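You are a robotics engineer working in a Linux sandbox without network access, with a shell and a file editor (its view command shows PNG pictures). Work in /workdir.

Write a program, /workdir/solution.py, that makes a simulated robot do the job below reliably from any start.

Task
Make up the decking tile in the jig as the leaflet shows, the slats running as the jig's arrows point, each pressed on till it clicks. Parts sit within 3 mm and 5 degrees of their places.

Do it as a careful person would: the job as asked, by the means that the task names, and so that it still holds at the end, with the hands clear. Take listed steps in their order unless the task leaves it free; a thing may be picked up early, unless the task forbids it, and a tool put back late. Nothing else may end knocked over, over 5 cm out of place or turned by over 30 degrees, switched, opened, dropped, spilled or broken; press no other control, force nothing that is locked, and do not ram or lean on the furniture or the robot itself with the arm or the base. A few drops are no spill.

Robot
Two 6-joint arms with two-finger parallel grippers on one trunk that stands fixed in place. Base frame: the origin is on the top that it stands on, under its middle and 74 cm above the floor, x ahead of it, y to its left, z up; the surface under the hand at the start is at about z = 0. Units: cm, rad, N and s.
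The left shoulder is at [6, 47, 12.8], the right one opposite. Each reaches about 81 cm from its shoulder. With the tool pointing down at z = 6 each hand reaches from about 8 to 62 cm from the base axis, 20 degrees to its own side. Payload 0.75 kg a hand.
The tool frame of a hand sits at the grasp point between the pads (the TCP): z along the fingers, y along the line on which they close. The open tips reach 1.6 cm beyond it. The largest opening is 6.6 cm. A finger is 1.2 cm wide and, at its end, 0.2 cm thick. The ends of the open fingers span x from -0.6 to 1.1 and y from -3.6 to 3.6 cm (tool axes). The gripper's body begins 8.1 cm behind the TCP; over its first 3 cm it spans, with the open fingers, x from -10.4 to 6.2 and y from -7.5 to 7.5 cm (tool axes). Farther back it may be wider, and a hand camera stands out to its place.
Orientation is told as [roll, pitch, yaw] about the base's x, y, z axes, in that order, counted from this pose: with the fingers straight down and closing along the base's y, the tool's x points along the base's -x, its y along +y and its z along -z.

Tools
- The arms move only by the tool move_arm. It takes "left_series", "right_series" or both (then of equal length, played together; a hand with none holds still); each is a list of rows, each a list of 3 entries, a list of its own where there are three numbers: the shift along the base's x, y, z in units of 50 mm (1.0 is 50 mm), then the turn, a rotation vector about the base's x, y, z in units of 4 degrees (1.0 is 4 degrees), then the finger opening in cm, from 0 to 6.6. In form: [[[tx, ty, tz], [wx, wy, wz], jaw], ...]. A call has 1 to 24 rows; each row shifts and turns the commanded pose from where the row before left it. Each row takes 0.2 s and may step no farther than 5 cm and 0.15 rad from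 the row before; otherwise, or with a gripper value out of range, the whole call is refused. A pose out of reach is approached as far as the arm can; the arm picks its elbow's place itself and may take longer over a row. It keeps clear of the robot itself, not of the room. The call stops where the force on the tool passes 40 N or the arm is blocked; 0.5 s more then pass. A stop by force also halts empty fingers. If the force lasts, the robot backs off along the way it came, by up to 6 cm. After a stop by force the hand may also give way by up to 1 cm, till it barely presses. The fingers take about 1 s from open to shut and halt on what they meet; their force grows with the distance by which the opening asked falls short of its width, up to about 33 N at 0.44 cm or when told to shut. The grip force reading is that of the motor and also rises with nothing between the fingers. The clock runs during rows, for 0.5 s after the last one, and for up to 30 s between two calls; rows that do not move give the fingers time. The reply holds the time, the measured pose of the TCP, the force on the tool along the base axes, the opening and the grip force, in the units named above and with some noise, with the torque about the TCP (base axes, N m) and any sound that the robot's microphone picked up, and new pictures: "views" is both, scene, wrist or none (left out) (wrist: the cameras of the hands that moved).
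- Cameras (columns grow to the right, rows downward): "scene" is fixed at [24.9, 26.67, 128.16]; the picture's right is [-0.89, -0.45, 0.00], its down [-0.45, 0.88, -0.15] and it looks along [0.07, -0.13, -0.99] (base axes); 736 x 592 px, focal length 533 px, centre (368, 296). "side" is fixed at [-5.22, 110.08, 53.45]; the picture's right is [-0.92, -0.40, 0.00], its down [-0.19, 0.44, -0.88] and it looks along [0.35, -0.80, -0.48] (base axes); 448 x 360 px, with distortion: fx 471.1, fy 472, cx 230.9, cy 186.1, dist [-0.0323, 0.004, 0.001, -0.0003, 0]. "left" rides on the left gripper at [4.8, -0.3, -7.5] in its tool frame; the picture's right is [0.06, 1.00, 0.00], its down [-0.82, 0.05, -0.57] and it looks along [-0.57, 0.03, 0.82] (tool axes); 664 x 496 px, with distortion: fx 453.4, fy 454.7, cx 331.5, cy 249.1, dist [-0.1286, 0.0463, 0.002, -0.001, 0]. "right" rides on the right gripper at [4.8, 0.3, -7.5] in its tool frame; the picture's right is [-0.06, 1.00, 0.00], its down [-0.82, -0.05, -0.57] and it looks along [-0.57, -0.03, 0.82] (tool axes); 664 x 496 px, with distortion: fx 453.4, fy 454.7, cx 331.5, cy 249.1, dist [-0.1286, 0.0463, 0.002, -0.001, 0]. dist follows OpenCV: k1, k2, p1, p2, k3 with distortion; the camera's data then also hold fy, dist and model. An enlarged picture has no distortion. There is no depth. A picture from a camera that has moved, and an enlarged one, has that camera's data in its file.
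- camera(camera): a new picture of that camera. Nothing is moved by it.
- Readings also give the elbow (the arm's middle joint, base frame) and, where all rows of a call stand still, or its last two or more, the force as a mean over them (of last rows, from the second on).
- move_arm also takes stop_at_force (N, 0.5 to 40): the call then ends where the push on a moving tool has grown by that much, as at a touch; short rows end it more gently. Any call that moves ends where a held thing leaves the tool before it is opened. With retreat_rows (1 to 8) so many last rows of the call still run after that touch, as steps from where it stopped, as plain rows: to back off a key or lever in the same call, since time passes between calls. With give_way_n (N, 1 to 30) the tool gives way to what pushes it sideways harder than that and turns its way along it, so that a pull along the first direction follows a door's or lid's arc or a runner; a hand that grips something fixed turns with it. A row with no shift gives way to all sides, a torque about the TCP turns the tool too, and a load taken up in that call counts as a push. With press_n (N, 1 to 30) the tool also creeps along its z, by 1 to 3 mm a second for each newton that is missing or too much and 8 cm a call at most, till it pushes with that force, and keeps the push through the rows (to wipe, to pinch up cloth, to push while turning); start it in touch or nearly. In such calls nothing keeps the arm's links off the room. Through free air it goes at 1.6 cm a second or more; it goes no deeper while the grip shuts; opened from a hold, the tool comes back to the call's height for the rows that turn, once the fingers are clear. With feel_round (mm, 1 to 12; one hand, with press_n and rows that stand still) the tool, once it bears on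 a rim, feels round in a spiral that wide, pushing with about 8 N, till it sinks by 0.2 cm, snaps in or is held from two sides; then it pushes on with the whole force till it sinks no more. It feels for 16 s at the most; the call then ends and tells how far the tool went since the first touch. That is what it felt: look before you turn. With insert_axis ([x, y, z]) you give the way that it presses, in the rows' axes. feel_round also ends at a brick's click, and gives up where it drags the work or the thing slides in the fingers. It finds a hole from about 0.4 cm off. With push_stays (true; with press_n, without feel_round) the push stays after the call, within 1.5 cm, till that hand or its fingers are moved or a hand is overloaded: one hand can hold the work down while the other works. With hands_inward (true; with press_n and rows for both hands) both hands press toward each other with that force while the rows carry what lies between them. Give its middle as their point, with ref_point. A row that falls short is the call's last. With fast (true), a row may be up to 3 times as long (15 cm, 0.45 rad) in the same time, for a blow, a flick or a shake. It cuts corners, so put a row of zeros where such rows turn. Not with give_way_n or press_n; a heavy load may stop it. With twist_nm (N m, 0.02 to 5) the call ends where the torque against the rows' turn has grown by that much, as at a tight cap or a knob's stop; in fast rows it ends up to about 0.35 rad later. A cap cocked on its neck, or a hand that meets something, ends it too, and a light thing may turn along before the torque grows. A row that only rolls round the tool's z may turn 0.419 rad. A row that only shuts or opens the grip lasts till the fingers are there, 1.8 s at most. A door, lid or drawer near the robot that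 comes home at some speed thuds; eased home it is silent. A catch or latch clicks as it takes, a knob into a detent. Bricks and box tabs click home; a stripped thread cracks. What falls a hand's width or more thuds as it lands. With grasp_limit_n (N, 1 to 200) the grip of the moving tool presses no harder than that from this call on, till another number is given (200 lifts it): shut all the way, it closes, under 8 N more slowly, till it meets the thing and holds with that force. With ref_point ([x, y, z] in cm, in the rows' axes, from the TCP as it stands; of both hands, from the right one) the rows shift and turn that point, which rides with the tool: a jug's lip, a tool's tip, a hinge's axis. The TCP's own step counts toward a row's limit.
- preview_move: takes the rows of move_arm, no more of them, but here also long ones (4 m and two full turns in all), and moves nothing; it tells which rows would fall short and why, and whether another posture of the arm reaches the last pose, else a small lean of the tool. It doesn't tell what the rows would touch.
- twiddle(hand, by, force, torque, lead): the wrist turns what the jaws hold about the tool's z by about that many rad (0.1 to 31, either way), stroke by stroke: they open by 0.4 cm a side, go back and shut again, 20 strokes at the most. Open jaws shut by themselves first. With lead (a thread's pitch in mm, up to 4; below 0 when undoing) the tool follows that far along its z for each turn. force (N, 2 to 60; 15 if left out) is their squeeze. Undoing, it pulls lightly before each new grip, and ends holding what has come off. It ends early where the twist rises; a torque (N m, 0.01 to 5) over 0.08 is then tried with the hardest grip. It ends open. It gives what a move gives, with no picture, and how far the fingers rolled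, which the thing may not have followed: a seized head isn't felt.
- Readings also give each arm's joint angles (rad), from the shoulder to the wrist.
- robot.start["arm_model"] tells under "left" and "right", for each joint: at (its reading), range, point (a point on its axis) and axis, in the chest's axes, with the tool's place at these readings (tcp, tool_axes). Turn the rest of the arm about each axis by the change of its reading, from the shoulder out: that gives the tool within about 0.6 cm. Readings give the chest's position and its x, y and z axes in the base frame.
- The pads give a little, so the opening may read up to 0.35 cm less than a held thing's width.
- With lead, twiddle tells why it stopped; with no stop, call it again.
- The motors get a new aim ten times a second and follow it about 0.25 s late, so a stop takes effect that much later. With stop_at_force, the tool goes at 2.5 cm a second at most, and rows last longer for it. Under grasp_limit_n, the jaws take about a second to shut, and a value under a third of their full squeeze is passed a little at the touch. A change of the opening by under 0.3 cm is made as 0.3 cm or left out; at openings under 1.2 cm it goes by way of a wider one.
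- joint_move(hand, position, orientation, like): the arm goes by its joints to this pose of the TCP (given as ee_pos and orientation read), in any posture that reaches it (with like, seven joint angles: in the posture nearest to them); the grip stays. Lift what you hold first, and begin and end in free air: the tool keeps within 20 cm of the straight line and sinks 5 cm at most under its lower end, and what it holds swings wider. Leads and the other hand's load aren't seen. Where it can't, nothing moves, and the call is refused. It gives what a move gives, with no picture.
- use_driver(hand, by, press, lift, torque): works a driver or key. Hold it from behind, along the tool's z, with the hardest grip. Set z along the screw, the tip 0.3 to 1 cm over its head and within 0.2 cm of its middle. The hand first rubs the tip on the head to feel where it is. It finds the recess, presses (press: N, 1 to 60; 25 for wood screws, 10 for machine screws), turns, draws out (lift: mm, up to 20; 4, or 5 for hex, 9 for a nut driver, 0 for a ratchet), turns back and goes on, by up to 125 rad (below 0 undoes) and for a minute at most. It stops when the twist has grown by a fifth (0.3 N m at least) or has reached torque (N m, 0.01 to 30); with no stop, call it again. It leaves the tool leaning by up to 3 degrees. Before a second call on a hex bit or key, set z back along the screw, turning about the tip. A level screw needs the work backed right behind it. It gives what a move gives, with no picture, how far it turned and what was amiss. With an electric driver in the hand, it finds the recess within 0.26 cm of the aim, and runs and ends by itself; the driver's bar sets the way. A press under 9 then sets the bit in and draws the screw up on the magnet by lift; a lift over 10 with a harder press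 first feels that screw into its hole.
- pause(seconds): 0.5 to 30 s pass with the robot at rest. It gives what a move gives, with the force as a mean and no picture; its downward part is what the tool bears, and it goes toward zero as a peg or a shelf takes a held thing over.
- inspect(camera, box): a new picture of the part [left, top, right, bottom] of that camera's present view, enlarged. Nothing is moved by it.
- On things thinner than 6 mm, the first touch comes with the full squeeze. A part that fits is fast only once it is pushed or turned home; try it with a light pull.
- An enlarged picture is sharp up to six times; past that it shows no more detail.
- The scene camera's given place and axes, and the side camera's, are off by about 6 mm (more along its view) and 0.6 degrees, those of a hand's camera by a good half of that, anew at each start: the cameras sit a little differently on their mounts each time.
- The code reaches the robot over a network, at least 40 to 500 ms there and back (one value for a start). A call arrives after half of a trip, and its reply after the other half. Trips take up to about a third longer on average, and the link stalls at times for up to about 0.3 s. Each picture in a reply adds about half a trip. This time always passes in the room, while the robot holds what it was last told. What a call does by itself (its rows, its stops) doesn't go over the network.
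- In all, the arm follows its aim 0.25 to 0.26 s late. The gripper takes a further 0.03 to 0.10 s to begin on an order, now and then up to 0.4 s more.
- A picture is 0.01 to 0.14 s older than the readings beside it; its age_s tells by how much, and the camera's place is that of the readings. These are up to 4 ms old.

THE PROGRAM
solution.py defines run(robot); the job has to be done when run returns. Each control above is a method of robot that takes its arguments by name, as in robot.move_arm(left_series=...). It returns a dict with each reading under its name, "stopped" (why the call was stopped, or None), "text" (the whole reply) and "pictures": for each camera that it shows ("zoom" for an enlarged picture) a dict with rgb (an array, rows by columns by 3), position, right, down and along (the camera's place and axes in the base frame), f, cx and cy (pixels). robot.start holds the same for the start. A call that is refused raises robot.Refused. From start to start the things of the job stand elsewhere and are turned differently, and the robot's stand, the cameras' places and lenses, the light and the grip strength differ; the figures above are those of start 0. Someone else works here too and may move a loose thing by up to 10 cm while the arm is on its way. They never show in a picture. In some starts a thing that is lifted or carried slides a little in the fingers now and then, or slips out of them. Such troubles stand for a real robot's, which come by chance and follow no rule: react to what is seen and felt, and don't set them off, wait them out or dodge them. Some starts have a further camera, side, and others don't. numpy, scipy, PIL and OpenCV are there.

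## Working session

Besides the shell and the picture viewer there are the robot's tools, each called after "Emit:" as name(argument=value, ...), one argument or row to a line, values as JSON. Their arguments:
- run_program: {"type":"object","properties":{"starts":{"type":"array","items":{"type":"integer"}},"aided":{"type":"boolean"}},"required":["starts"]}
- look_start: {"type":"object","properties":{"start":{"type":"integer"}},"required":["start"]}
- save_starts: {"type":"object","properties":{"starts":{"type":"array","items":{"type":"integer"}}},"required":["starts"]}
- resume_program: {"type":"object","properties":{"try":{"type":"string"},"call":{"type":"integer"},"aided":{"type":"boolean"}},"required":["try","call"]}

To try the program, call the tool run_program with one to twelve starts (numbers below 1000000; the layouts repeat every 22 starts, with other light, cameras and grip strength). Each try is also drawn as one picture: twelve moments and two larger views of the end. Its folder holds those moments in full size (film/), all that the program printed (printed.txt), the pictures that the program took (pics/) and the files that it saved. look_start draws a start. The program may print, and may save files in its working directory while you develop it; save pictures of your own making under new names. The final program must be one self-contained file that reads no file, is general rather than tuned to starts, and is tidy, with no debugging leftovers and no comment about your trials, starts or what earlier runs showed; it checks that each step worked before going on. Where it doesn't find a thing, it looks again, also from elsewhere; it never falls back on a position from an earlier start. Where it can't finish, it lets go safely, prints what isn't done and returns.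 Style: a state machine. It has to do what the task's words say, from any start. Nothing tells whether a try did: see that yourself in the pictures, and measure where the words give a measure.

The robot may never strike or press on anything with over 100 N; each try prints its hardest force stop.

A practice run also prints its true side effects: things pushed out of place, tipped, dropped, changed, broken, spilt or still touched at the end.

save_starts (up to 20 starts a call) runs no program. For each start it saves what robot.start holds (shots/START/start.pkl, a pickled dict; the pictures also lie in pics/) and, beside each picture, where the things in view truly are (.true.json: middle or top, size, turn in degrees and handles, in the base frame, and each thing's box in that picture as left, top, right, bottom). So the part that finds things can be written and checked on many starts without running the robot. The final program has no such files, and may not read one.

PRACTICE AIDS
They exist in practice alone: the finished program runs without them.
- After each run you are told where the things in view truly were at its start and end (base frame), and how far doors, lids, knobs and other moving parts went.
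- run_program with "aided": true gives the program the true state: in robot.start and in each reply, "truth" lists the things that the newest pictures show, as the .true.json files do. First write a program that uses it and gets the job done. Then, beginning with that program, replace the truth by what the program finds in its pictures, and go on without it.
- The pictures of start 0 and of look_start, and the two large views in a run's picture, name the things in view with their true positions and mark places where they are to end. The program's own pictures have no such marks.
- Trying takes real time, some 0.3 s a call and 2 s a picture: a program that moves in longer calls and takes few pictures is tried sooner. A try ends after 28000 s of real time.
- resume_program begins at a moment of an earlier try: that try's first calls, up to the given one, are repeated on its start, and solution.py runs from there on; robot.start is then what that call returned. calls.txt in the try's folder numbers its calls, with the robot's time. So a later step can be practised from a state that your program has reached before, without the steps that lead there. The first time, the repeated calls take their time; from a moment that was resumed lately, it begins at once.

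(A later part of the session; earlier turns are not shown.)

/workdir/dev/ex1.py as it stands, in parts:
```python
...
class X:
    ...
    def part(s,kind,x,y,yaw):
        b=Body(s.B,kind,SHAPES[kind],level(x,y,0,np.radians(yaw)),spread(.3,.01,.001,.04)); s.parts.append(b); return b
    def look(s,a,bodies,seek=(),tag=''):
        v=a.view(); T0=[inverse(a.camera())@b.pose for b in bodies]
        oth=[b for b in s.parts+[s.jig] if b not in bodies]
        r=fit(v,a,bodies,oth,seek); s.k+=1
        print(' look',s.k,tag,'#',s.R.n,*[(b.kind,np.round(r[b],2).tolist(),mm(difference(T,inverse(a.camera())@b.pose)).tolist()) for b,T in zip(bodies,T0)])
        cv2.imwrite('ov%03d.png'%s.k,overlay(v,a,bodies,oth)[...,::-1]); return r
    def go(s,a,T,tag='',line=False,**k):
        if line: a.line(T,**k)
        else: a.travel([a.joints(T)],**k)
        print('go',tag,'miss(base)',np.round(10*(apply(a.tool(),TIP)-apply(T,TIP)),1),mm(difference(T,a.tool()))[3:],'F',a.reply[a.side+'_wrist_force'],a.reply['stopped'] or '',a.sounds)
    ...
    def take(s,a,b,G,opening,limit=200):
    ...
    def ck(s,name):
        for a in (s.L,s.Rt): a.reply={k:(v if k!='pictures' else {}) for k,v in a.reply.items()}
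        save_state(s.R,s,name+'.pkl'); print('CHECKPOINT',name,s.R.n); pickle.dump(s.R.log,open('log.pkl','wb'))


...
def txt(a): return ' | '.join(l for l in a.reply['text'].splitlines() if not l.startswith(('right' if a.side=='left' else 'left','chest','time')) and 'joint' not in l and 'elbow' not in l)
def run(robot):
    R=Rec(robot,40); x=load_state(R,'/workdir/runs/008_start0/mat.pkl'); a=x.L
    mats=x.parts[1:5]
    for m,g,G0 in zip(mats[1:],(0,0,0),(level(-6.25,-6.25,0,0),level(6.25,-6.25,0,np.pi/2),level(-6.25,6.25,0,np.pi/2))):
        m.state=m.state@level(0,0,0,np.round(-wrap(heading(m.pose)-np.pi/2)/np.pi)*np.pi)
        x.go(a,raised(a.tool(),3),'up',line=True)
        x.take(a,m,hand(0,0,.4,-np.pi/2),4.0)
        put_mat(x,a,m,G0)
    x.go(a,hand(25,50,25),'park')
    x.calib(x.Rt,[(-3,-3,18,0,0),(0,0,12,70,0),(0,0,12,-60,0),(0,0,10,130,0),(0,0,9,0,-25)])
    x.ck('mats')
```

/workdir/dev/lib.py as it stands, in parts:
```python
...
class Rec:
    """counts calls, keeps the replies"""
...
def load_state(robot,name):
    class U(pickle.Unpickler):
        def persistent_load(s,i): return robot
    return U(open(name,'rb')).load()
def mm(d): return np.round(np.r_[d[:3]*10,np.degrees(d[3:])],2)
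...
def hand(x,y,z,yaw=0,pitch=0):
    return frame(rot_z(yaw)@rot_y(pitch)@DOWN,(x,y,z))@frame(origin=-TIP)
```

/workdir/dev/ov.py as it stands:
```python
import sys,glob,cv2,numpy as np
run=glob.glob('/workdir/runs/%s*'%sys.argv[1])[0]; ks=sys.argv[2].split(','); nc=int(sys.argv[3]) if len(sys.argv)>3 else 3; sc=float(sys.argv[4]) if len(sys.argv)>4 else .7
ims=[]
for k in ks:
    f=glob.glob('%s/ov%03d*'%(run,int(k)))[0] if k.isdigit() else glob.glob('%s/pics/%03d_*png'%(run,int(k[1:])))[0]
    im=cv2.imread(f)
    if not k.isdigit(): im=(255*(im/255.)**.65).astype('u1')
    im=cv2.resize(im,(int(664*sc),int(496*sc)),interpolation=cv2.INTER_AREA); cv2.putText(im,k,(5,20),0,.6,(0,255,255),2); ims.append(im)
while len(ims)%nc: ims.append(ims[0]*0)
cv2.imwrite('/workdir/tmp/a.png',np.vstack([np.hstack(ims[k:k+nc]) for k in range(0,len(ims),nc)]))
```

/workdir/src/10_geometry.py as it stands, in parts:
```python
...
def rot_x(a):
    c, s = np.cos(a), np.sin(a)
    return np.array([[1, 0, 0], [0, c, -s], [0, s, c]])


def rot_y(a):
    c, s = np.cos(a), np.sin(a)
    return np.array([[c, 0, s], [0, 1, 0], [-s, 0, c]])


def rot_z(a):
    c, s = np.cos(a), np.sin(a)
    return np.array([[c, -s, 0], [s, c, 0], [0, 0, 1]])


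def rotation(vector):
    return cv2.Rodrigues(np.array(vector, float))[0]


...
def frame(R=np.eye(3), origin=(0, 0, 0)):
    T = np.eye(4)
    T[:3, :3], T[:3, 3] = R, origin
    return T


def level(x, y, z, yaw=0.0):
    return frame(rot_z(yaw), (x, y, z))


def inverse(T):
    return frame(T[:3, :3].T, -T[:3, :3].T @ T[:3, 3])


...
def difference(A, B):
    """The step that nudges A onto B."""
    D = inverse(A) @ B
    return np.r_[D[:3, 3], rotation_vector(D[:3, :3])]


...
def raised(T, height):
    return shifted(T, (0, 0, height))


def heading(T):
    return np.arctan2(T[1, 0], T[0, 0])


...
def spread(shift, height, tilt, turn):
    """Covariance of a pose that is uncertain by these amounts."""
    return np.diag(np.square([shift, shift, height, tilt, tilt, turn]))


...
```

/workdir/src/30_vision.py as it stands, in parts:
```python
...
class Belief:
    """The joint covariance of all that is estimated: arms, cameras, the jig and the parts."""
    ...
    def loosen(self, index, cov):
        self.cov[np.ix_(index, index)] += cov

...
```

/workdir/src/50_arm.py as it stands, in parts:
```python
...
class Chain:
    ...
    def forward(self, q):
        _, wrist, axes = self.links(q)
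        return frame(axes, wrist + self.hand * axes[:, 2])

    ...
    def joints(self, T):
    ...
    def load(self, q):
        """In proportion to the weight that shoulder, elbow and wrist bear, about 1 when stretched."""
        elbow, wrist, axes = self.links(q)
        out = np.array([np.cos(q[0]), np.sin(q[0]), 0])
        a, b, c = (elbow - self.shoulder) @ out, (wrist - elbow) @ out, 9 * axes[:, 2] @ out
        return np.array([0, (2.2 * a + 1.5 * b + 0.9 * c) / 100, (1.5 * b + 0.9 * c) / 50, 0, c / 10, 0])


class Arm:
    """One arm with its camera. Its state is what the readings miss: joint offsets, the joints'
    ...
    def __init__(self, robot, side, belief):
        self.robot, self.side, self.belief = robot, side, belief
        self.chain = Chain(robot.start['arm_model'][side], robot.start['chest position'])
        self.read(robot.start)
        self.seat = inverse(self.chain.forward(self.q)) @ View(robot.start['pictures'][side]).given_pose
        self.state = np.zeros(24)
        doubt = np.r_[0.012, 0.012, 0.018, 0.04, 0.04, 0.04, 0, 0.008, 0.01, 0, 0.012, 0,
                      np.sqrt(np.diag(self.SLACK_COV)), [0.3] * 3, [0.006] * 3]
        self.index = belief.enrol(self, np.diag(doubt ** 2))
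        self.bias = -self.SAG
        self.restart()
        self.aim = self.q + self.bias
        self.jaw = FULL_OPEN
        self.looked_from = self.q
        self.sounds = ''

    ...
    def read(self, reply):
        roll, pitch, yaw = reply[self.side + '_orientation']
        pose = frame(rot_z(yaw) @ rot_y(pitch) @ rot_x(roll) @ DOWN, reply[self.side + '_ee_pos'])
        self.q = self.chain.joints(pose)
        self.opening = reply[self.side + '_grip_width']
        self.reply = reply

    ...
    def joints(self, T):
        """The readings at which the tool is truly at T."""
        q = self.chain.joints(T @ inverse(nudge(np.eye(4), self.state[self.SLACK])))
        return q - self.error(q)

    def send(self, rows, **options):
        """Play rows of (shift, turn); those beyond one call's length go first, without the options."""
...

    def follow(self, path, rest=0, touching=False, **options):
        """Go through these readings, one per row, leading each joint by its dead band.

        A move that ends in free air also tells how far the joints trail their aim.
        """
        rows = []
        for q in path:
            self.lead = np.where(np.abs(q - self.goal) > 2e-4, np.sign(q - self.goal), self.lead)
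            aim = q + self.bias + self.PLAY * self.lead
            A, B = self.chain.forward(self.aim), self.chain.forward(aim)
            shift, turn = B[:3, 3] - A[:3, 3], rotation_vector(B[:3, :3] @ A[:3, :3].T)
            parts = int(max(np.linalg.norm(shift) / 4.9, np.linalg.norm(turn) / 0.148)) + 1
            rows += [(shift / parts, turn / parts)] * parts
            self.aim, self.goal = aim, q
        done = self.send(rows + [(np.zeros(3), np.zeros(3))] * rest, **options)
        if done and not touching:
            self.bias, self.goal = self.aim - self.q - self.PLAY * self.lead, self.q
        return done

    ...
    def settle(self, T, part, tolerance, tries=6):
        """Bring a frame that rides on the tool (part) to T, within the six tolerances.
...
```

```bash
cd /workdir; python dev/ov.py 009 33,34,35,36,42,43 3 .7; python -c "
import pickle,numpy as np
for n,name,k,r in pickle.load(open('runs/009_start0/log.pkl','rb')):
    if n in range(51,55) or n in range(72,82): print(n,len(k['left_series']),np.round(np.sum([x[0] for x in k['left_series']],0)*5,2),r['left_ee_pos'],r['left_joint angles'],r['left_grip_width'],r['left_wrist_force'],[l for l in r['text'].splitlines() if not l.startswith(('left_','right_','chest','time','left joints','stops so'))])
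"
```

```text
51 1 [0. 0. 0.] [16.72, 27.74, 2.25] [1.051, -0.154, 0.0, 2.505, 0.019, 0.817, 0.569] 1.29 [2.2, -3.4, -1.2] []
52 5 [-0.04 -0.07  6.51] [16.58, 27.83, 8.54] [1.051, -0.325, 0.0, 2.405, 0.021, 1.08, 0.569] 1.29 [0.1, -1.1, -5.2] []
53 12 [ 14.53 -23.67  -0.22] [31.21, 4.12, 8.25] [1.044, 0.579, 0.0, 1.206, -0.012, 1.405, -0.471] 1.29 [-5.9, 10.2, -1.6] []
54 5 [-0.01 -0.08 -2.58] [31.26, 3.78, 6.01] [1.035, 0.592, 0.0, 1.264, 0.019, 1.307, -0.499] 1.29 [0.0, -0.9, 2.9] []
72 6 [ 0.48 -0.05 -3.45] [44.43, 4.25, 5.58] [0.829, 0.967, 0.0, 0.583, 0.026, 1.621, 0.873] 1.29 [-5.7, 6.3, 0.3] []
73 1 [-0.2  -0.12 -0.51] [44.32, 4.06, 5.25] [0.833, 0.972, 0.0, 0.585, 0.028, 1.614, 0.864] 1.29 [1.2, -1.7, 2.5] []
74 1 [ 0.04  0.19 -0.19] [44.22, 4.08, 4.49] [0.833, 0.972, 0.0, 0.611, 0.031, 1.593, 0.869] 1.29 [0.3, 0.4, -0.4] []
75 1 [0.03 0.15 2.03] [44.02, 4.32, 4.84] [0.834, 0.972, 0.0, 0.6, 0.024, 1.62, 0.869] 1.29 [0.2, 0.1, -4.8] []
76 1 [ 0.33 -0.23  0.26] [44.39, 4.09, 5.49] [0.834, 0.963, 0.0, 0.593, 0.021, 1.607, 0.869] 1.29 [-2.1, 2.4, -4.8] []
77 1 [-0.09  0.1  -0.43] [44.32, 4.17, 4.96] [0.834, 0.956, 0.0, 0.625, 0.019, 1.585, 0.869] 1.29 [15.4, -17.7, 0.6] []
78 1 [-0.14  0.15 -0.01] [44.25, 4.34, 5.1] [0.834, 0.956, 0.0, 0.621, 0.017, 1.597, 0.869] 1.29 [5.2, -5.8, -3.0] []
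79 7 [ 0.32 -0.24 -1.82] [44.41, 4.07, 4.04] [0.827, 0.948, 0.0, 0.672, 0.04, 1.532, 0.862] 1.29 [9.3, -10.8, 4.8] []
80 1 [0. 0. 0.] [44.52, 4.07, 4.03] [0.826, 0.948, 0.0, 0.672, 0.04, 1.529, 0.859] 3.01 [5.5, -6.8, 0.7] []
81 10 [-0.25  0.41  6.65] [44.44, 4.41, 11.18] [0.822, 0.958, 0.0, 0.412, 0.044, 1.772, 0.862] 3.01 [-5.3, 5.8, -2.3] []
```

View /workdir/tmp/a.png

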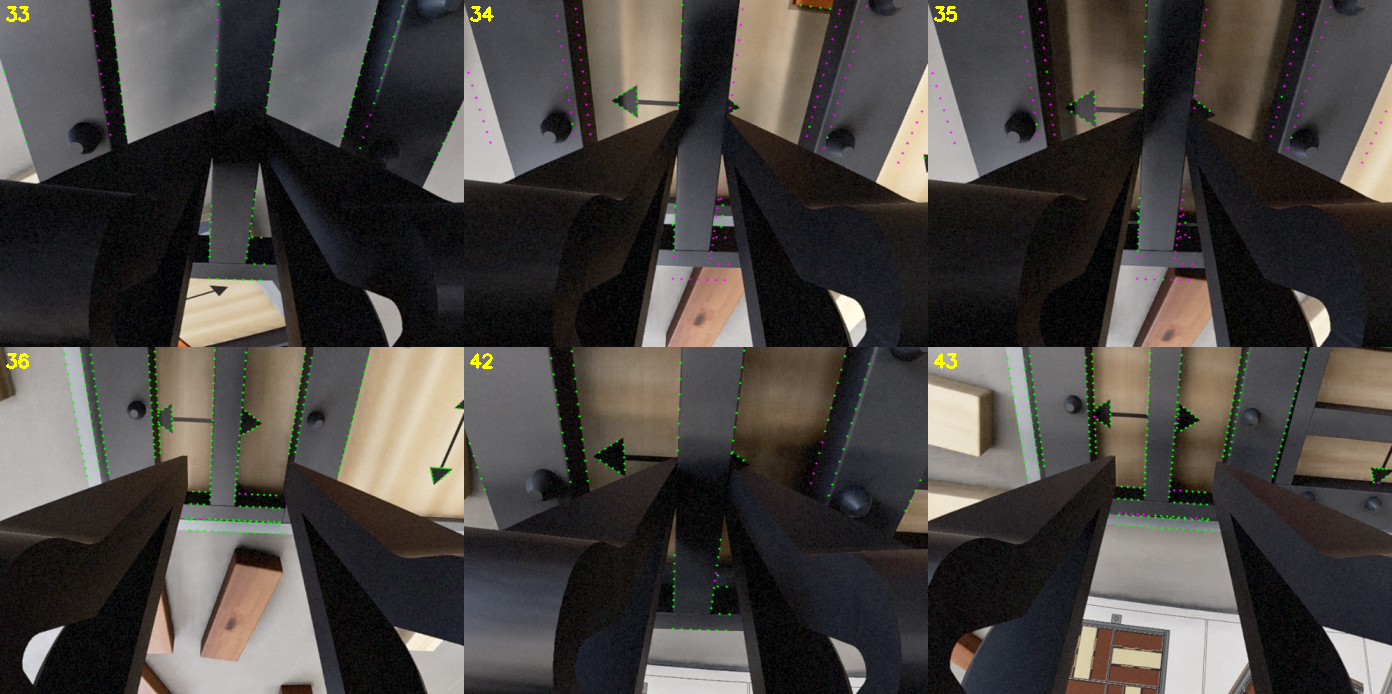

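```bash
cd /workdir
python - <<'E'
s=open('src/50_arm.py').read()
s=s.replace('''    def follow(self''','''    def anchor(self, q):
        """Go to these readings by a move that sets the commanded pose outright."""
        aim = q + self.bias
        pose = self.chain.forward(aim)
        R = pose[:3, :3] @ DOWN
        angles = [np.arctan2(R[2, 1], R[2, 2]), -np.arcsin(R[2, 0]), np.arctan2(R[1, 0], R[0, 0])]
        before = self.q
        self.read(self.robot.joint_move(hand=self.side, position=pose[:3, 3].tolist(), orientation=angles,
                                        like=np.insert(aim, 2, 0).tolist()))
        self.lead, self.goal, self.aim = np.sign(self.q - before), self.q, aim
        self.bias = self.aim - self.q - self.PLAY * self.lead

    def follow(self''')
open('src/50_arm.py','w').write(s)
s=open('dev/ex1.py').read()
s=s[:s.index('def run(')]
s+='''
def run(robot):
    R=Rec(robot,102); x=load_state(R,'/workdir/runs/009_start0/mats.pkl'); a=x.L
    mats=x.parts[1:5]
    x.Rt.bias=-Arm.SAG; x.Rt.anchor(x.Rt.joints(hand(30,-45,22))); print(txt(x.Rt),x.Rt.bias*1e3,x.Rt.lead)
    a.bias=-Arm.SAG; a.anchor(a.joints(hand(20,15,16,-np.pi/2))); print(txt(a),a.bias*1e3,a.lead)
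    s=x.part('pale',17.8,9.5,-92)
    x.take(a,s,hand(0,0,.8),5.4)
    m=mats[3]; G0=level(0,0,1.4,0 if np.cos(heading(m.pose)-heading(s.pose))>0 else np.pi); goal=lambda:m.pose@G0
    x.B.loosen(s.index,spread(.3,.3,.02,.02))
    x.go(a,raised(goal(),4)@inverse(s.state),'carry',rest=2,views='wrist'); x.look(a,[s,x.jig]+mats,[[s],[x.jig]+mats])
    x.go(a,raised(goal(),1.6)@inverse(s.state),'low',line=True,rest=2,views='wrist'); x.look(a,[s,x.jig]+mats)
    x.settle(a,raised(goal(),1.05),s.state,(.06,.06,.12,.015,.015,.006)); print(a.bias*1e3)
    x.ck('above')
    for h in (.8,.6,.4,.2,0,-.2,-.4):
        x.go(a,raised(goal(),h)@inverse(s.state),'in %g'%h,line=True,touching=True,rest=2,views='wrist'); x.look(a,[s,x.jig]+mats); print(mm(difference(goal(),s.pose)))
        if a.sounds: print(txt(a))
    for f in (8,12,16,20,25,30):
        a.send([(np.zeros(3),np.zeros(3))]*6,press_n=f,views='wrist'); print(f,txt(a)); x.look(a,[s,x.jig]+mats,[[s]]); print(mm(difference(goal(),s.pose)))
    x.ck('pressed')
'''
open('dev/ex1.py','w').write(s)
E
```

```text
(no output)
```

Emit:
resume_program(
  try="009_start0",
  call=102,
  aided=true,
)

```text
start 0: the program ran to its end; ended at 306 s after 31 calls; force stops 0; side effects: tile slat11 is still touched; picture: runs/010_start0/film.png
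truly, at the start (base frame, cm): corner joiner middle [36.5, 43.6, 0.9], turned -63.0 degrees; tile mat middle [34.1, 58.9, 1.1], turned 76.0 degrees; tile mat middle [16.4, 27.3, 1.1], turned -120.0 degrees; tile mat middle [41.3, 31.1, 1.1], turned 5.0 degrees; tile mat middle [60.2, 47.6, 1.1], turned 56.0 degrees; dark slat middle [25.5, -12.3, 0.9], turned -87.0 degrees; pale slat middle [5.0, -24.4, 0.9], turned -135.0 degrees; dark slat middle [41.1, -32.9, 0.9], turned 91.0 degrees; dark slat middle [68.3, -15.6, 0.9], turned 32.0 degrees; pale slat middle [51.8, -11.8, 0.9], turned -96.0 degrees; dark slat middle [24.0, -26.9, 0.9], turned -71.0 degrees; dark slat middle [33.1, -13.1, 0.9], turned 78.0 degrees; pale slat middle [44.4, -12.2, 0.9], turned -103.0 degrees; dark slat middle [10.1, -5.7, 0.9], turned 66.0 degrees; dark slat middle [71.7, -31.8, 0.9], turned -54.0 degrees; pale slat middle [17.8, 9.5, 0.9], turned 88.0 degrees
truly, at the end (base frame, cm): corner joiner middle [37.6, 9.9, 1.8], turned -90.0 degrees; tile mat middle [31.4, 16.0, 2.5], turned 90.0 degrees; tile mat middle [31.4, 3.6, 2.5], turned 180.0 degrees; tile mat middle [43.9, 16.2, 2.5], turned 0.0 degrees; tile mat middle [43.8, 3.7, 2.5], turned 90.0 degrees; dark slat middle [25.5, -12.3, 0.9], turned -87.0 degrees; pale slat middle [5.0, -24.4, 0.9], turned -135.0 degrees; dark slat middle [41.1, -32.9, 0.9], turned 91.0 degrees; dark slat middle [68.3, -15.6, 0.9], turned 32.0 degrees; pale slat middle [51.8, -11.8, 0.9], turned -96.0 degrees; dark slat middle [24.0, -26.9, 0.9], turned -71.0 degrees; dark slat middle [33.1, -13.1, 0.9], turned 78.0 degrees; pale slat middle [44.4, -12.2, 0.9], turned -103.0 degrees; dark slat middle [10.1, -5.7, 0.9], turned 66.0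 degrees; dark slat middle [71.7, -31.8, 0.9], turned -54.0 degrees; pale slat middle [31.4, 16.0, 3.8], turned 90.0 degrees
1, -0.01, -0.01, 0.03, 0.03, -0.02]) ('mat', [1.0, 18.0], [-0.08, -0.04, -0.02, 0.02, 0.04, -0.01]) ('mat', [0.97, 112.19], [-0.12, 0.03, -0.0, 0.02, 0.02, -0.02]) ('mat', [1.0, 4.52], [-0.03, 0.11, -0.07, 0.04, -0.03, -0.02]) ('mat', [0.96, 100.0], [0.0, 0.06, 0.05, 0.03, -0.02, -0.01])
[ 0.18  0.48  2.16  0.29 -0.38 -0.05]
20 left_ee_pos: [31.48, 16.13, 5.68] | left_orientation: [-0.028, -0.028, -1.52] | left_wrist_force: [-1.4, 2.7, 21.1] | left_mean force: [-2.52, 3.78, 20.88] | left_ft_torque: [0.37, 0.17, 0.01] | left_grip_width: 3.5 | left_finger_force: 33.1 | stops so far: 1, the hardest at 40 N
 look 72  # 131 ('pale', [0.89, 60.19], [0.01, 0.0, 0.02, 0.01, 0.05, -0.0]) ('jig', [0.98, 30.84], [0.09, 0.06, -0.03, 0.01, 0.03, 0.02]) ('mat', [1.0, 18.0], [0.07, 0.07, -0.08, -0.0, 0.05, 0.02]) ('mat', [0.99, 112.06], [0.11, 0.04, -0.01, 0.0, 0.05, 0.01]) ('mat', [1.0, 4.5], [0.08, -0.12, -0.09, 0.05, -0.02, 0.02]) ('mat', [0.96, 102.0], [0.04, -0.09, 0.01, 0.04, -0.01, 0.03])
[ 0.36  0.56  1.89  0.51 -0.56  0.04]
25 left_ee_pos: [31.47, 16.12, 5.53] | left_orientation: [-0.028, -0.031, -1.52] | left_wrist_force: [-5.7, 7.4, 26.5] | left_mean force: [-4.76, 6.34, 24.87] | left_ft_torque: [0.37, 0.25, -0.03] | left_grip_width: 3.5 | left_finger_force: 33.2 | heard: snap | stops so far: 1, the hardest at 40 N
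 look 73  # 132 ('pale', [0.92, 60.19], [-0.05, -0.01, 0.04, -0.01, 0.02, 0.0]) ('jig', [0.97, 30.85], [0.2, -0.34, 0.14, 0.0, 0.03, -0.01]) ('mat', [1.0, 16.0], [0.22, -0.36, 0.09, -0.01, 0.04, -0.01]) ('mat', [0.98, 110.74], [0.19, -0.33, 0.16, -0.01, 0.04, -0.01]) ('mat', [1.0, 4.02], [-0.35, -0.2, 0.1, 0.04, -0.01, -0.01]) ('mat', [0.93, 100.0], [-0.34, -0.23, 0.16, 0.04, 0.01, -0.01])
[ 0.17  0.21  0.26  0.53 -0.7   0.03]
30 left_ee_pos: [31.49, 16.06, 5.33] | left_orientation: [-0.025, -0.036, -1.52] | left_wrist_force: [-6.2, 10.2, 35.8] | left_mean force: [-7.33, 9.57, 32.37] | left_ft_torque: [0.49, 0.41, -0.03] | left_grip_width: 3.5 | left_finger_force: 33.0 | stops so far: 1, the hardest at 40 N
 look 74  # 133 ('pale', [0.45, 60.21], [-0.04, 0.0, 0.02, 0.03, -0.04, -0.0]) ('jig', [0.98, 29.89], [0.2, -0.04, -0.36, 0.05, 0.02, -0.0]) ('mat', [1.0, 14.0], [0.21, -0.05, -0.36, 0.03, 0.03, 0.0]) ('mat', [0.99, 110.38], [0.2, -0.04, -0.4, 0.03, 0.03, -0.01]) ('mat', [1.0, 4.0], [-0.04, -0.21, -0.44, 0.04, -0.06, -0.0]) ('mat', [0.89, 98.0], [-0.04, -0.22, -0.3, 0.03, -0.04, -0.0])
[ 0.86  0.26 -1.4   0.76 -1.06  0.02]
CHECKPOINT pressed 133
```

```bash
cd /workdir; cut -c1-330 runs/010_start0/printed.txt | sed "s/('jig.*//"
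```

```text
right_ee_pos: [31.23, -45.05, 23.97] | right_orientation: [-0.056, -0.056, 0.014] | right_wrist_force: [4.3, 1.5, 2.2] | right_ft_torque: [-0.08, -0.26, -0.02] | right_grip_width: 6.61 | right_finger_force: 0.0 | stops so far: 1, the hardest at 40 N [-6.48 -3.8  -6.01  4.28 -1.47 -4.11] [-1. -1.  1.  1.  1. -1.]
left_ee_pos: [19.57, 15.14, 18.07] | left_orientation: [-0.03, 0.003, -1.52] | left_wrist_force: [-2.6, 5.4, -1.9] | left_ft_torque: [0.25, 0.02, -0.01] | left_grip_width: 3.01 | left_finger_force: 0.1 | stops so far: 1, the hardest at 40 N [ -0.19 -16.35  -8.22   2.86  -0.93  -0.49] [-1.  1. -1. -1. -1.  1.]
go over miss(base) [1.2 0.7 0.8] [ 0.02  0.19 -0.17] F [-1.4, 6.9, -0.2]  
 look 56  # 105 ('pale', [1.0, 61.44], [-4.47, 3.54, -0.01, 0.02, 0.04, 0.21])
go near miss(base) [-0.6 -0.9  0.6] [-0.09 -0.06  0.18] F [0.3, -1.6, 3.5]  
 look 57  # 106 ('pale', [1.0, 71.09], [-0.25, 0.45, -0.03, -0.03, 0.04, 0.01])
go down miss(base) [-0.1 -0.3 -0.1] [-0.13 -0.22  0.29] F [0.1, -1.0, 3.2]  
settle 3.07 calls 6 [-0.08 -0.26 -1.84  0.03 -0.46  0.13]
grip 3.5 32.8 None
 look 58 gripped # 114 ('pale', [1.0, 60.26], [0.75, -0.33, 0.15, 0.01, 0.2, -0.25])
in hand [-0.51  0.02 -2.14  0.14  0.93 -0.01]
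go lift miss(base) [-0.1 -0.6 -0.4] [-0.08 -0.35 -0.05] F [-0.4, -0.2, -5.7]  
 look 59 lifted # 115 ('pale', [0.94, 61.17], [-0.02, 0.11, 0.17, -0.0, 0.09, 0.17])
3.5
go carry miss(base) [ 1.5 -0.4 -0.1] [-0.05  0.17  0.01] F [-4.0, 5.0, -1.8]  
 look 60  # 116 ('pale', [1.0, 60.29], [-0.35, -0.09, 0.13, 0.0, -0.07, -0.09]) 
go low miss(base) [-0.5 -0.7 -0.3] [ 0.24 -0.1   0.14] F [1.5, -1.6, 3.5]  
 look 61  # 117 ('pale', [0.97, 60.24], [0.04, -0.02, 0.01, -0.06, 0.05, -0.02]) 
settle 0.98 calls 3 [ 0.02  0.59 -0.47 -0.54  0.33  0.1 ]
[ -4.03 -18.52  -7.87  -1.77  -0.82   0.87]
CHECKPOINT above 120
go in 0.8 miss(base) [-0.2 -0.4  1. ] [ 0.02 -0.28  0.26] F [6.9, -7.5, -1.6]  
 look 62  # 121 ('pale', [0.98, 60.25], [0.03, 0.01, 0.01, 0.02, 0.05, 0.0]) 
[ 0.28 -0.21  9.   -0.06 -0.15 -0.28]
go in 0.6 miss(base) [-0.1 -0.3  0.1] [ 0.07 -0.21  0.29] F [-0.8, 0.6, 2.0]  
 look 63  # 122 ('pale', [0.99, 60.25], [0.01, -0.0, 0.01, -0.0, 0.03, 0.0]) 
[ 0.53 -0.12  5.89 -0.13 -0.24 -0.31]
go in 0.4 miss(base) [ 0.5 -0.5  0.7] [-0.09 -0.12  0.31] F [1.5, -0.7, 3.3]  
 look 64  # 123 ('pale', [0.99, 60.25], [-0.01, -0.01, 0.01, -0.03, 0.01, -0.0]) 
[ 0.04  0.47  4.83  0.05 -0.18 -0.25]
go in 0.2 miss(base) [ 0.2 -0.4  0.8] [-0.1  -0.08  0.2 ] F [1.0, -0.4, 2.9]  
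 look 65  # 124 ('pale', [1.0, 60.25], [-0.0, 0.0, 0.01, 0.0, 0.01, 0.0]) 
[-0.01  0.08  2.76  0.1  -0.18 -0.23]
go in 0 miss(base) [ 0.5 -0.5  2.7] [-0.2  -0.12  0.23] F [-5.3, 7.8, 4.2]  
 look 66  # 125 ('pale', [1.0, 60.25], [-0.0, 0.0, 0.0, 0.01, 0.02, 0.0]) 
[ 0.13  0.4   2.57  0.25 -0.09 -0.22]
go in -0.2 miss(base) [ 0.3 -0.   4. ] [-0.03 -0.27  0.17] F [0.8, -0.7, 13.6]  
 look 67  # 126 ('pale', [0.99, 60.24], [0.0, 0.0, 0.01, 0.01, 0.05, -0.0]) 
[ 0.13  0.42  2.26  0.11 -0.29 -0.14]
go in -0.4 miss(base) [ 0.5 -0.1  6.2] [-0.11 -0.4   0.14] F [1.3, 0.7, 15.7]  
 look 68  # 127 ('pale', [0.99, 60.23], [-0.0, -0.0, 0.01, 0.0, 0.05, -0.0]) 
[ 0.14  0.46  2.19  0.16 -0.36 -0.12]
8 left_ee_pos: [31.46, 16.13, 5.72] | left_orientation: [-0.031, -0.023, -1.522] | left_wrist_force: [-0.1, 1.4, 9.2] | left_mean force: [-0.64, 1.4, 10.43] | left_ft_torque: [0.09, -0.02, -0.03] | left_grip_width: 3.5 | left_finger_force: 33.3 | stops so far: 1, the hardest at 40 N
 look 69  # 128 ('pale', [0.99, 60.22], [-0.0, 0.0, 0.01, 0.0, 0.04, -0.0]) 
[ 0.11  0.35  2.26  0.24 -0.39 -0.05]
12 left_ee_pos: [31.47, 16.13, 5.71] | left_orientation: [-0.031, -0.023, -1.522] | left_wrist_force: [0.0, 1.5, 14.2] | left_mean force: [-0.65, 1.27, 14.31] | left_ft_torque: [0.27, 0.09, -0.01] | left_grip_width: 3.5 | left_finger_force: 33.2 | stops so far: 1, the hardest at 40 N
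 look 70  # 129 ('pale', [0.98, 60.21], [0.0, 0.0, 0.01, 0.0, 0.04, -0.0]) 
[ 0.14  0.42  2.2   0.27 -0.35 -0.06]
16 left_ee_pos: [31.47, 16.13, 5.71] | left_orientation: [-0.031, -0.024, -1.522] | left_wrist_force: [-1.7, 2.9, 16.6] | left_mean force: [-1.27, 2.79, 17.52] | left_ft_torque: [0.29, 0.17, -0.04] | left_grip_width: 3.5 | left_finger_force: 32.4 | stops so far: 1, the hardest at 40 N
 look 71  # 130 ('pale', [0.96, 60.2], [0.01, -0.0, 0.01, 0.0, 0.04, -0.0]) 
[ 0.18  0.48  2.16  0.29 -0.38 -0.05]
20 left_ee_pos: [31.48, 16.13, 5.68] | left_orientation: [-0.028, -0.028, -1.52] | left_wrist_force: [-1.4, 2.7, 21.1] | left_mean force: [-2.52, 3.78, 20.88] | left_ft_torque: [0.37, 0.17, 0.01] | left_grip_width: 3.5 | left_finger_force: 33.1 | stops so far: 1, the hardest at 40 N
 look 72  # 131 ('pale', [0.89, 60.19], [0.01, 0.0, 0.02, 0.01, 0.05, -0.0]) 
[ 0.36  0.56  1.89  0.51 -0.56  0.04]
25 left_ee_pos: [31.47, 16.12, 5.53] | left_orientation: [-0.028, -0.031, -1.52] | left_wrist_force: [-5.7, 7.4, 26.5] | left_mean force: [-4.76, 6.34, 24.87] | left_ft_torque: [0.37, 0.25, -0.03] | left_grip_width: 3.5 | left_finger_force: 33.2 | heard: snap | stops so far: 1, the hardest at 40 N
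 look 73  # 132 ('pale', [0.92, 60.19], [-0.05, -0.01, 0.04, -0.01, 0.02, 0.0]) 
[ 0.17  0.21  0.26  0.53 -0.7   0.03]
30 left_ee_pos: [31.49, 16.06, 5.33] | left_orientation: [-0.025, -0.036, -1.52] | left_wrist_force: [-6.2, 10.2, 35.8] | left_mean force: [-7.33, 9.57, 32.37] | left_ft_torque: [0.49, 0.41, -0.03] | left_grip_width: 3.5 | left_finger_force: 33.0 | stops so far: 1, the hardest at 40 N
 look 74  # 133 ('pale', [0.45, 60.21], [-0.04, 0.0, 0.02, 0.03, -0.04, -0.0]) 
[ 0.86  0.26 -1.4   0.76 -1.06  0.02]
CHECKPOINT pressed 133
```

```bash
cd /workdir
cat > tmp/lag.py <<'E'
import sys; sys.path.insert(0,'dev')
from lib import *
np.set_printoptions(precision=1,suppress=True,linewidth=200)
class R: start=pickle.load(open('shots/0/start.pkl','rb'))
a=Arm(R,'left',Belief()); c=a.chain
qp=ap=None
for n,name,k,r in pickle.load(open('runs/010_start0/log.pkl','rb')):
    if name=='joint_move':
        if k['hand']!='left': continue
        ro,p,y=k['orientation']; T=frame(rot_z(y)@rot_y(p)@rot_x(ro)@DOWN,k['position'])
    elif 'press_n' in k: break
    else:
        for s,w,j in k['left_series']: T=frame(rotation(np.radians(4*np.array(w)))@T[:3,:3],T[:3,3]+5*np.array(s))
    a.read(r); aim=c.joints(T)
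    if qp is not None: print(n,len(k['left_series']),'dcmd',(aim-ap)*1e3,'dq',(a.q-qp)*1e3,'lag',(a.q-aim)*1e3,'z %.2f'%r['left_ee_pos'][2])
    qp,ap=a.q,aim
E
python tmp/lag.py
```

```text
105 5 dcmd [-108.7  215.9  -17.1    0.4 -193.3  -75. ] dq [-105.5  216.   -20.2    1.1 -187.3  -69. ] lag [ 5.4  4.  12.1  0.4 10.5  3.5] z 10.57
106 8 dcmd [  13.    62.2  111.1    0.1 -161.7   14.7] dq [   6.1   62.2   94.7    1.5 -160.8    8.2] lag [-1.5  4.  -4.3  1.8 11.4 -3. ] z 5.53
107 3 dcmd [  4.4  47.6  35.1  -1.8 -80.4   2.1] dq [  3.4  45.7  38.3  -0.8 -86.2   5.7] lag [-2.4  2.1 -1.1  2.8  5.6  0.6] z 2.75
108 1 dcmd [  0.    7.5   0.    0.   -3.1 -10.9] dq [ -0.3  10.6   2.3   1.7  -4.2 -11.2] lag [-2.8  5.2  1.3  4.5  4.5  0.2] z 2.28
109 1 dcmd [  0.  -29.5   0.    0.   -2.3  10.7] dq [ 1.  -6.6 -0.9 -2.7 -3.2  2.7] lag [-1.7 28.1  0.4  1.8  3.5 -7.8] z 2.56
110 1 dcmd [ 0.  27.7  0.  -0.   9.2  4.6] dq [-0.5  3.7  1.2  1.   7.6  5.7] lag [-2.3  4.1  1.5  2.9  1.9 -6.7] z 2.39
111 1 dcmd [  0.   0.  -0.   0. -15.  -8.] dq [  0.    3.1  -0.7  -3.  -16.4   0.1] lag [-2.3  7.2  0.8 -0.1  0.5  1.4] z 2.28
112 1 dcmd [  0.  -29.4  -0.    8.7  17.4  -2.5] dq [ 1.1 -6.4  2.3  9.4 18.5 -4.7] lag [-1.2 30.2  3.1  0.6  1.7 -0.8] z 2.48
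113 1 dcmd [  0.    0.    0.  -13.1 -18.2  10.3] dq [  0.7  -4.2   0.2 -11.5  -9.6   9.4] lag [-0.5 26.   3.3  2.1 10.3 -1.8] z 2.64
114 1 dcmd [0. 0. 0. 0. 0. 0.] dq [ 0.7 -0.9 -0.5 -4.1 -2.6  5.1] lag [ 0.2 25.1  2.8 -2.   7.7  3.4] z 2.69
115 5 dcmd [  0.7 -97.9 -98.7   1.7 185.4  -2.5] dq [ -0.1 -98.7 -80.3  -0.2 172.7  -2.3] lag [-0.7 24.2 21.2 -3.8 -5.1  3.6] z 8.67
116 7 dcmd [383.4  45.2 -59.3 -10.6  53.3 362.9] dq [384.2  25.2 -66.3  -2.8  56.9 356.6] lag [ 0.1  4.3 14.2  4.  -1.5 -2.6] z 9.50
117 5 dcmd [  0.5  25.1  66.2  -5.4 -89.2   3.2] dq [  0.8  27.   50.3 -10.3 -80.9   8.2] lag [ 0.4  6.2 -1.7 -0.9  6.8  2.3] z 7.04
118 1 dcmd [  0.   11.9   0.    9.2  -3.7 -11.7] dq [ 0.5 10.1  3.   7.3 -4.8 -8.6] lag [ 0.8  4.5  1.3 -2.8  5.6  5.4] z 6.55
119 1 dcmd [ 0.   0.   0.  -9.  -3.   9.8] dq [ 1.4  1.5 -1.  -4.3 -3.6  3.5] lag [ 2.2  5.9  0.3  1.9  5.  -0.9] z 6.52
120 1 dcmd [-0.   0.   0.  -2.4  0.   2.8] dq [-0.2  0.1  0.6 -0.  -0.7 -0.2] lag [ 2.   6.   0.9  4.3  4.3 -3.9] z 6.50
121 3 dcmd [ -7.1 -30.   15.1   8.8 -20.7  -8.6] dq [ -2.3  -8.2  16.3  -0.1 -22.2   4.5] lag [ 6.8 27.9  2.  -4.6  2.8  9.3] z 6.39
122 3 dcmd [ 4.3 27.1  4.6 -5.9 -8.9  6.5] dq [ 0.5  4.2  4.6 -0.9 -9.6  1.3] lag [3.  5.  2.1 0.4 2.1 4.1] z 6.10
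123 3 dcmd [-4.3  2.   3.7  6.2 -6.2 -7.1] dq [-1.   2.4  0.8  4.9 -4.2 -3.3] lag [ 6.3  5.4 -0.9 -0.9  4.1  7.9] z 5.98
124 3 dcmd [-1.3  4.8  0.8  1.5 -5.2 -0.9] dq [-2.   4.1  1.3  2.2 -4.6 -3.9] lag [ 5.6  4.7 -0.4 -0.2  4.7  4.9] z 5.78
125 3 dcmd [ -1.    5.2 -14.6   1.4  -3.3  -2.2] dq [-1.1  1.7 -2.3  2.5  0.1 -2.4] lag [ 5.4  1.3 11.9  0.9  8.1  4.7] z 5.77
126 3 dcmd [ 0.2  4.1 14.9 -6.1 -4.9  6.9] dq [ 2.7  0.6  1.  -5.7 -1.5  4.5] lag [ 7.9 -2.3 -1.9  1.3 11.5  2.3] z 5.72
127 3 dcmd [ 4.3  4.   2.4 -1.  -5.2  1.3] dq [ 0.8 -0.5  1.2 -1.4 -2.2  1.6] lag [ 4.4 -6.8 -3.   0.9 14.5  2.5] z 5.71
```

```bash
cd /workdir; python - <<'E'
import cv2,pickle,numpy as np
ims=[]
for s in range(20):
    st=pickle.load(open(f'shots/{s}/start.pkl','rb')); im=st['pictures']['scene']['rgb'][...,::-1].copy()
    im=cv2.resize(im,(400,322),interpolation=cv2.INTER_AREA); cv2.putText(im,str(s),(5,20),0,.7,(0,255,255),2); ims.append(im)
    print(s,st['pictures']['scene']['position'],st['pictures']['scene']['f'],st['pictures']['scene']['rgb'].shape,st['left_ee_pos'],st['right_ee_pos'],'side' in st['pictures'], st['chest position'], np.round(st['arm_model']['left']['point'][1],1))
cv2.imwrite('tmp/a.png',np.vstack([np.hstack(ims[k:k+5]) for k in range(0,20,5)]))
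print(st['arm_model']['left']['range'])
E
```

```text
0 [ 24.9   26.67 128.16] 533.4 (592, 736, 3) [32.33, 26.53, 27.37] [27.52, -8.59, 27.62] True [0.02, 0.01, 12.79] [ 6. 47.  0.]
1 [ 54.62  15.59 127.06] 627.7 (592, 736, 3) [32.44, 13.82, 21.57] [33.05, -12.32, 21.6] True [-0.0, -0.01, 12.8] [ 6. 47.  0.]
2 [ 34.74   6.47 124.13] 501.2 (592, 736, 3) [33.68, 10.28, 21.58] [27.34, -22.49, 30.96] True [0.01, 0.0, 12.8] [ 6. 47.  0.]
3 [ 43.27  30.7  122.41] 507.1 (592, 736, 3) [33.21, 11.77, 21.58] [32.77, -12.96, 21.58] True [0.0, -0.0, 12.78] [ 6. 47.  0.]
4 [ 64.45  -8.71 156.32] 703.0 (592, 736, 3) [31.25, 16.53, 27.62] [32.69, -13.17, 23.56] True [-0.02, 0.01, 12.81] [ 6. 47.  0.]
5 [ 35.92 -22.17 151.47] 726.0 (592, 736, 3) [30.58, 17.7, 26.83] [32.5, -13.74, 21.62] True [-0.01, -0.01, 12.8] [ 6. 47.  0.]
6 [ 37.3   -7.67 123.03] 548.4 (592, 736, 3) [33.27, 11.65, 21.57] [33.67, -10.45, 21.53] True [0.0, -0.02, 12.8] [ 6. 47.  0.]
7 [  7.3   37.77 111.61] 590.5 (592, 736, 3) [32.7, 13.06, 21.57] [32.72, -13.09, 21.6] True [-0.0, 0.01, 12.81] [ 6. 47.  0.]
8 [ 10.67   4.32 117.68] 660.3 (592, 736, 3) [37.38, 18.42, 21.56] [33.23, -11.73, 21.5] True [-0.01, -0.0, 12.8] [ 6. 47.  0.]
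9 [ 52.59 -20.77 131.65] 603.9 (592, 736, 3) [31.42, 16.02, 24.12] [33.32, -70.82, 20.72] True [0.01, 0.01, 12.79] [ 6. 47.  0.]
10 [ 51.37  10.42 118.12] 681.6 (592, 736, 3) [35.89, 21.22, 21.64] [33.37, -11.35, 21.55] True [-0.01, 0.01, 12.79] [ 6. 47.  0.]
11 [ -2.01  -1.07 113.28] 671.9 (592, 736, 3) [32.27, 14.31, 25.31] [32.92, -12.76, 24.36] True [0.0, 0.01, 12.8] [ 6. 47.  0.]
12 [-17.5   -3.69 148.69] 786.9 (592, 736, 3) [33.14, 11.91, 21.56] [32.55, -13.59, 26.71] True [0.01, -0.01, 12.81] [ 6. 47.  0.]
13 [-11.21 -16.91 146.89] 813.3 (592, 736, 3) [32.87, 12.68, 21.52] [27.37, -9.2, 26.5] True [0.01, 0.01, 12.79] [ 6. 47.  0.]
14 [-10.11  17.87 149.38] 804.4 (592, 736, 3) [35.01, 3.99, 21.44] [31.05, -28.06, 29.39] True [-0.0, 0.0, 12.79] [ 6. 47.  0.]
15 [ -7.12  27.   114.69] 653.2 (592, 736, 3) [33.24, 11.8, 26.08] [32.71, -13.15, 21.57] True [-0.0, 0.02, 12.8] [ 6. 47.  0.]
16 [ 41.3   -4.85 124.74] 606.3 (592, 736, 3) [34.07, 8.95, 21.51] [35.65, -21.6, 21.61] True [-0.02, 0.0, 12.8] [ 6. 47.  0.]
17 [-14.39  14.32 146.46] 813.3 (592, 736, 3) [34.63, 6.53, 21.46] [37.06, -19.02, 21.6] True [0.01, 0.0, 12.8] [ 6. 47.  0.]
18 [ 11.78   0.56 118.94] 647.5 (592, 736, 3) [28.3, 5.43, 27.07] [39.65, -36.73, 25.11] True [0.01, 0.01, 12.79] [ 6. 47.  0.]
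19 [ -6.55  18.33 119.  ] 679.6 (592, 736, 3) [31.11, 16.77, 25.76] [31.87, -15.17, 21.57] True [-0.0, -0.0, 12.81] [ 6. 47.  0.]
[[-3.05433, 3.05433], [-1.81514, 1.22173], [0.0, 0.0], [0.03491, 3.10669], [-3.05433, 3.05433], [-1.8326, 2.19911], [-3.05433, 3.05433]]
```

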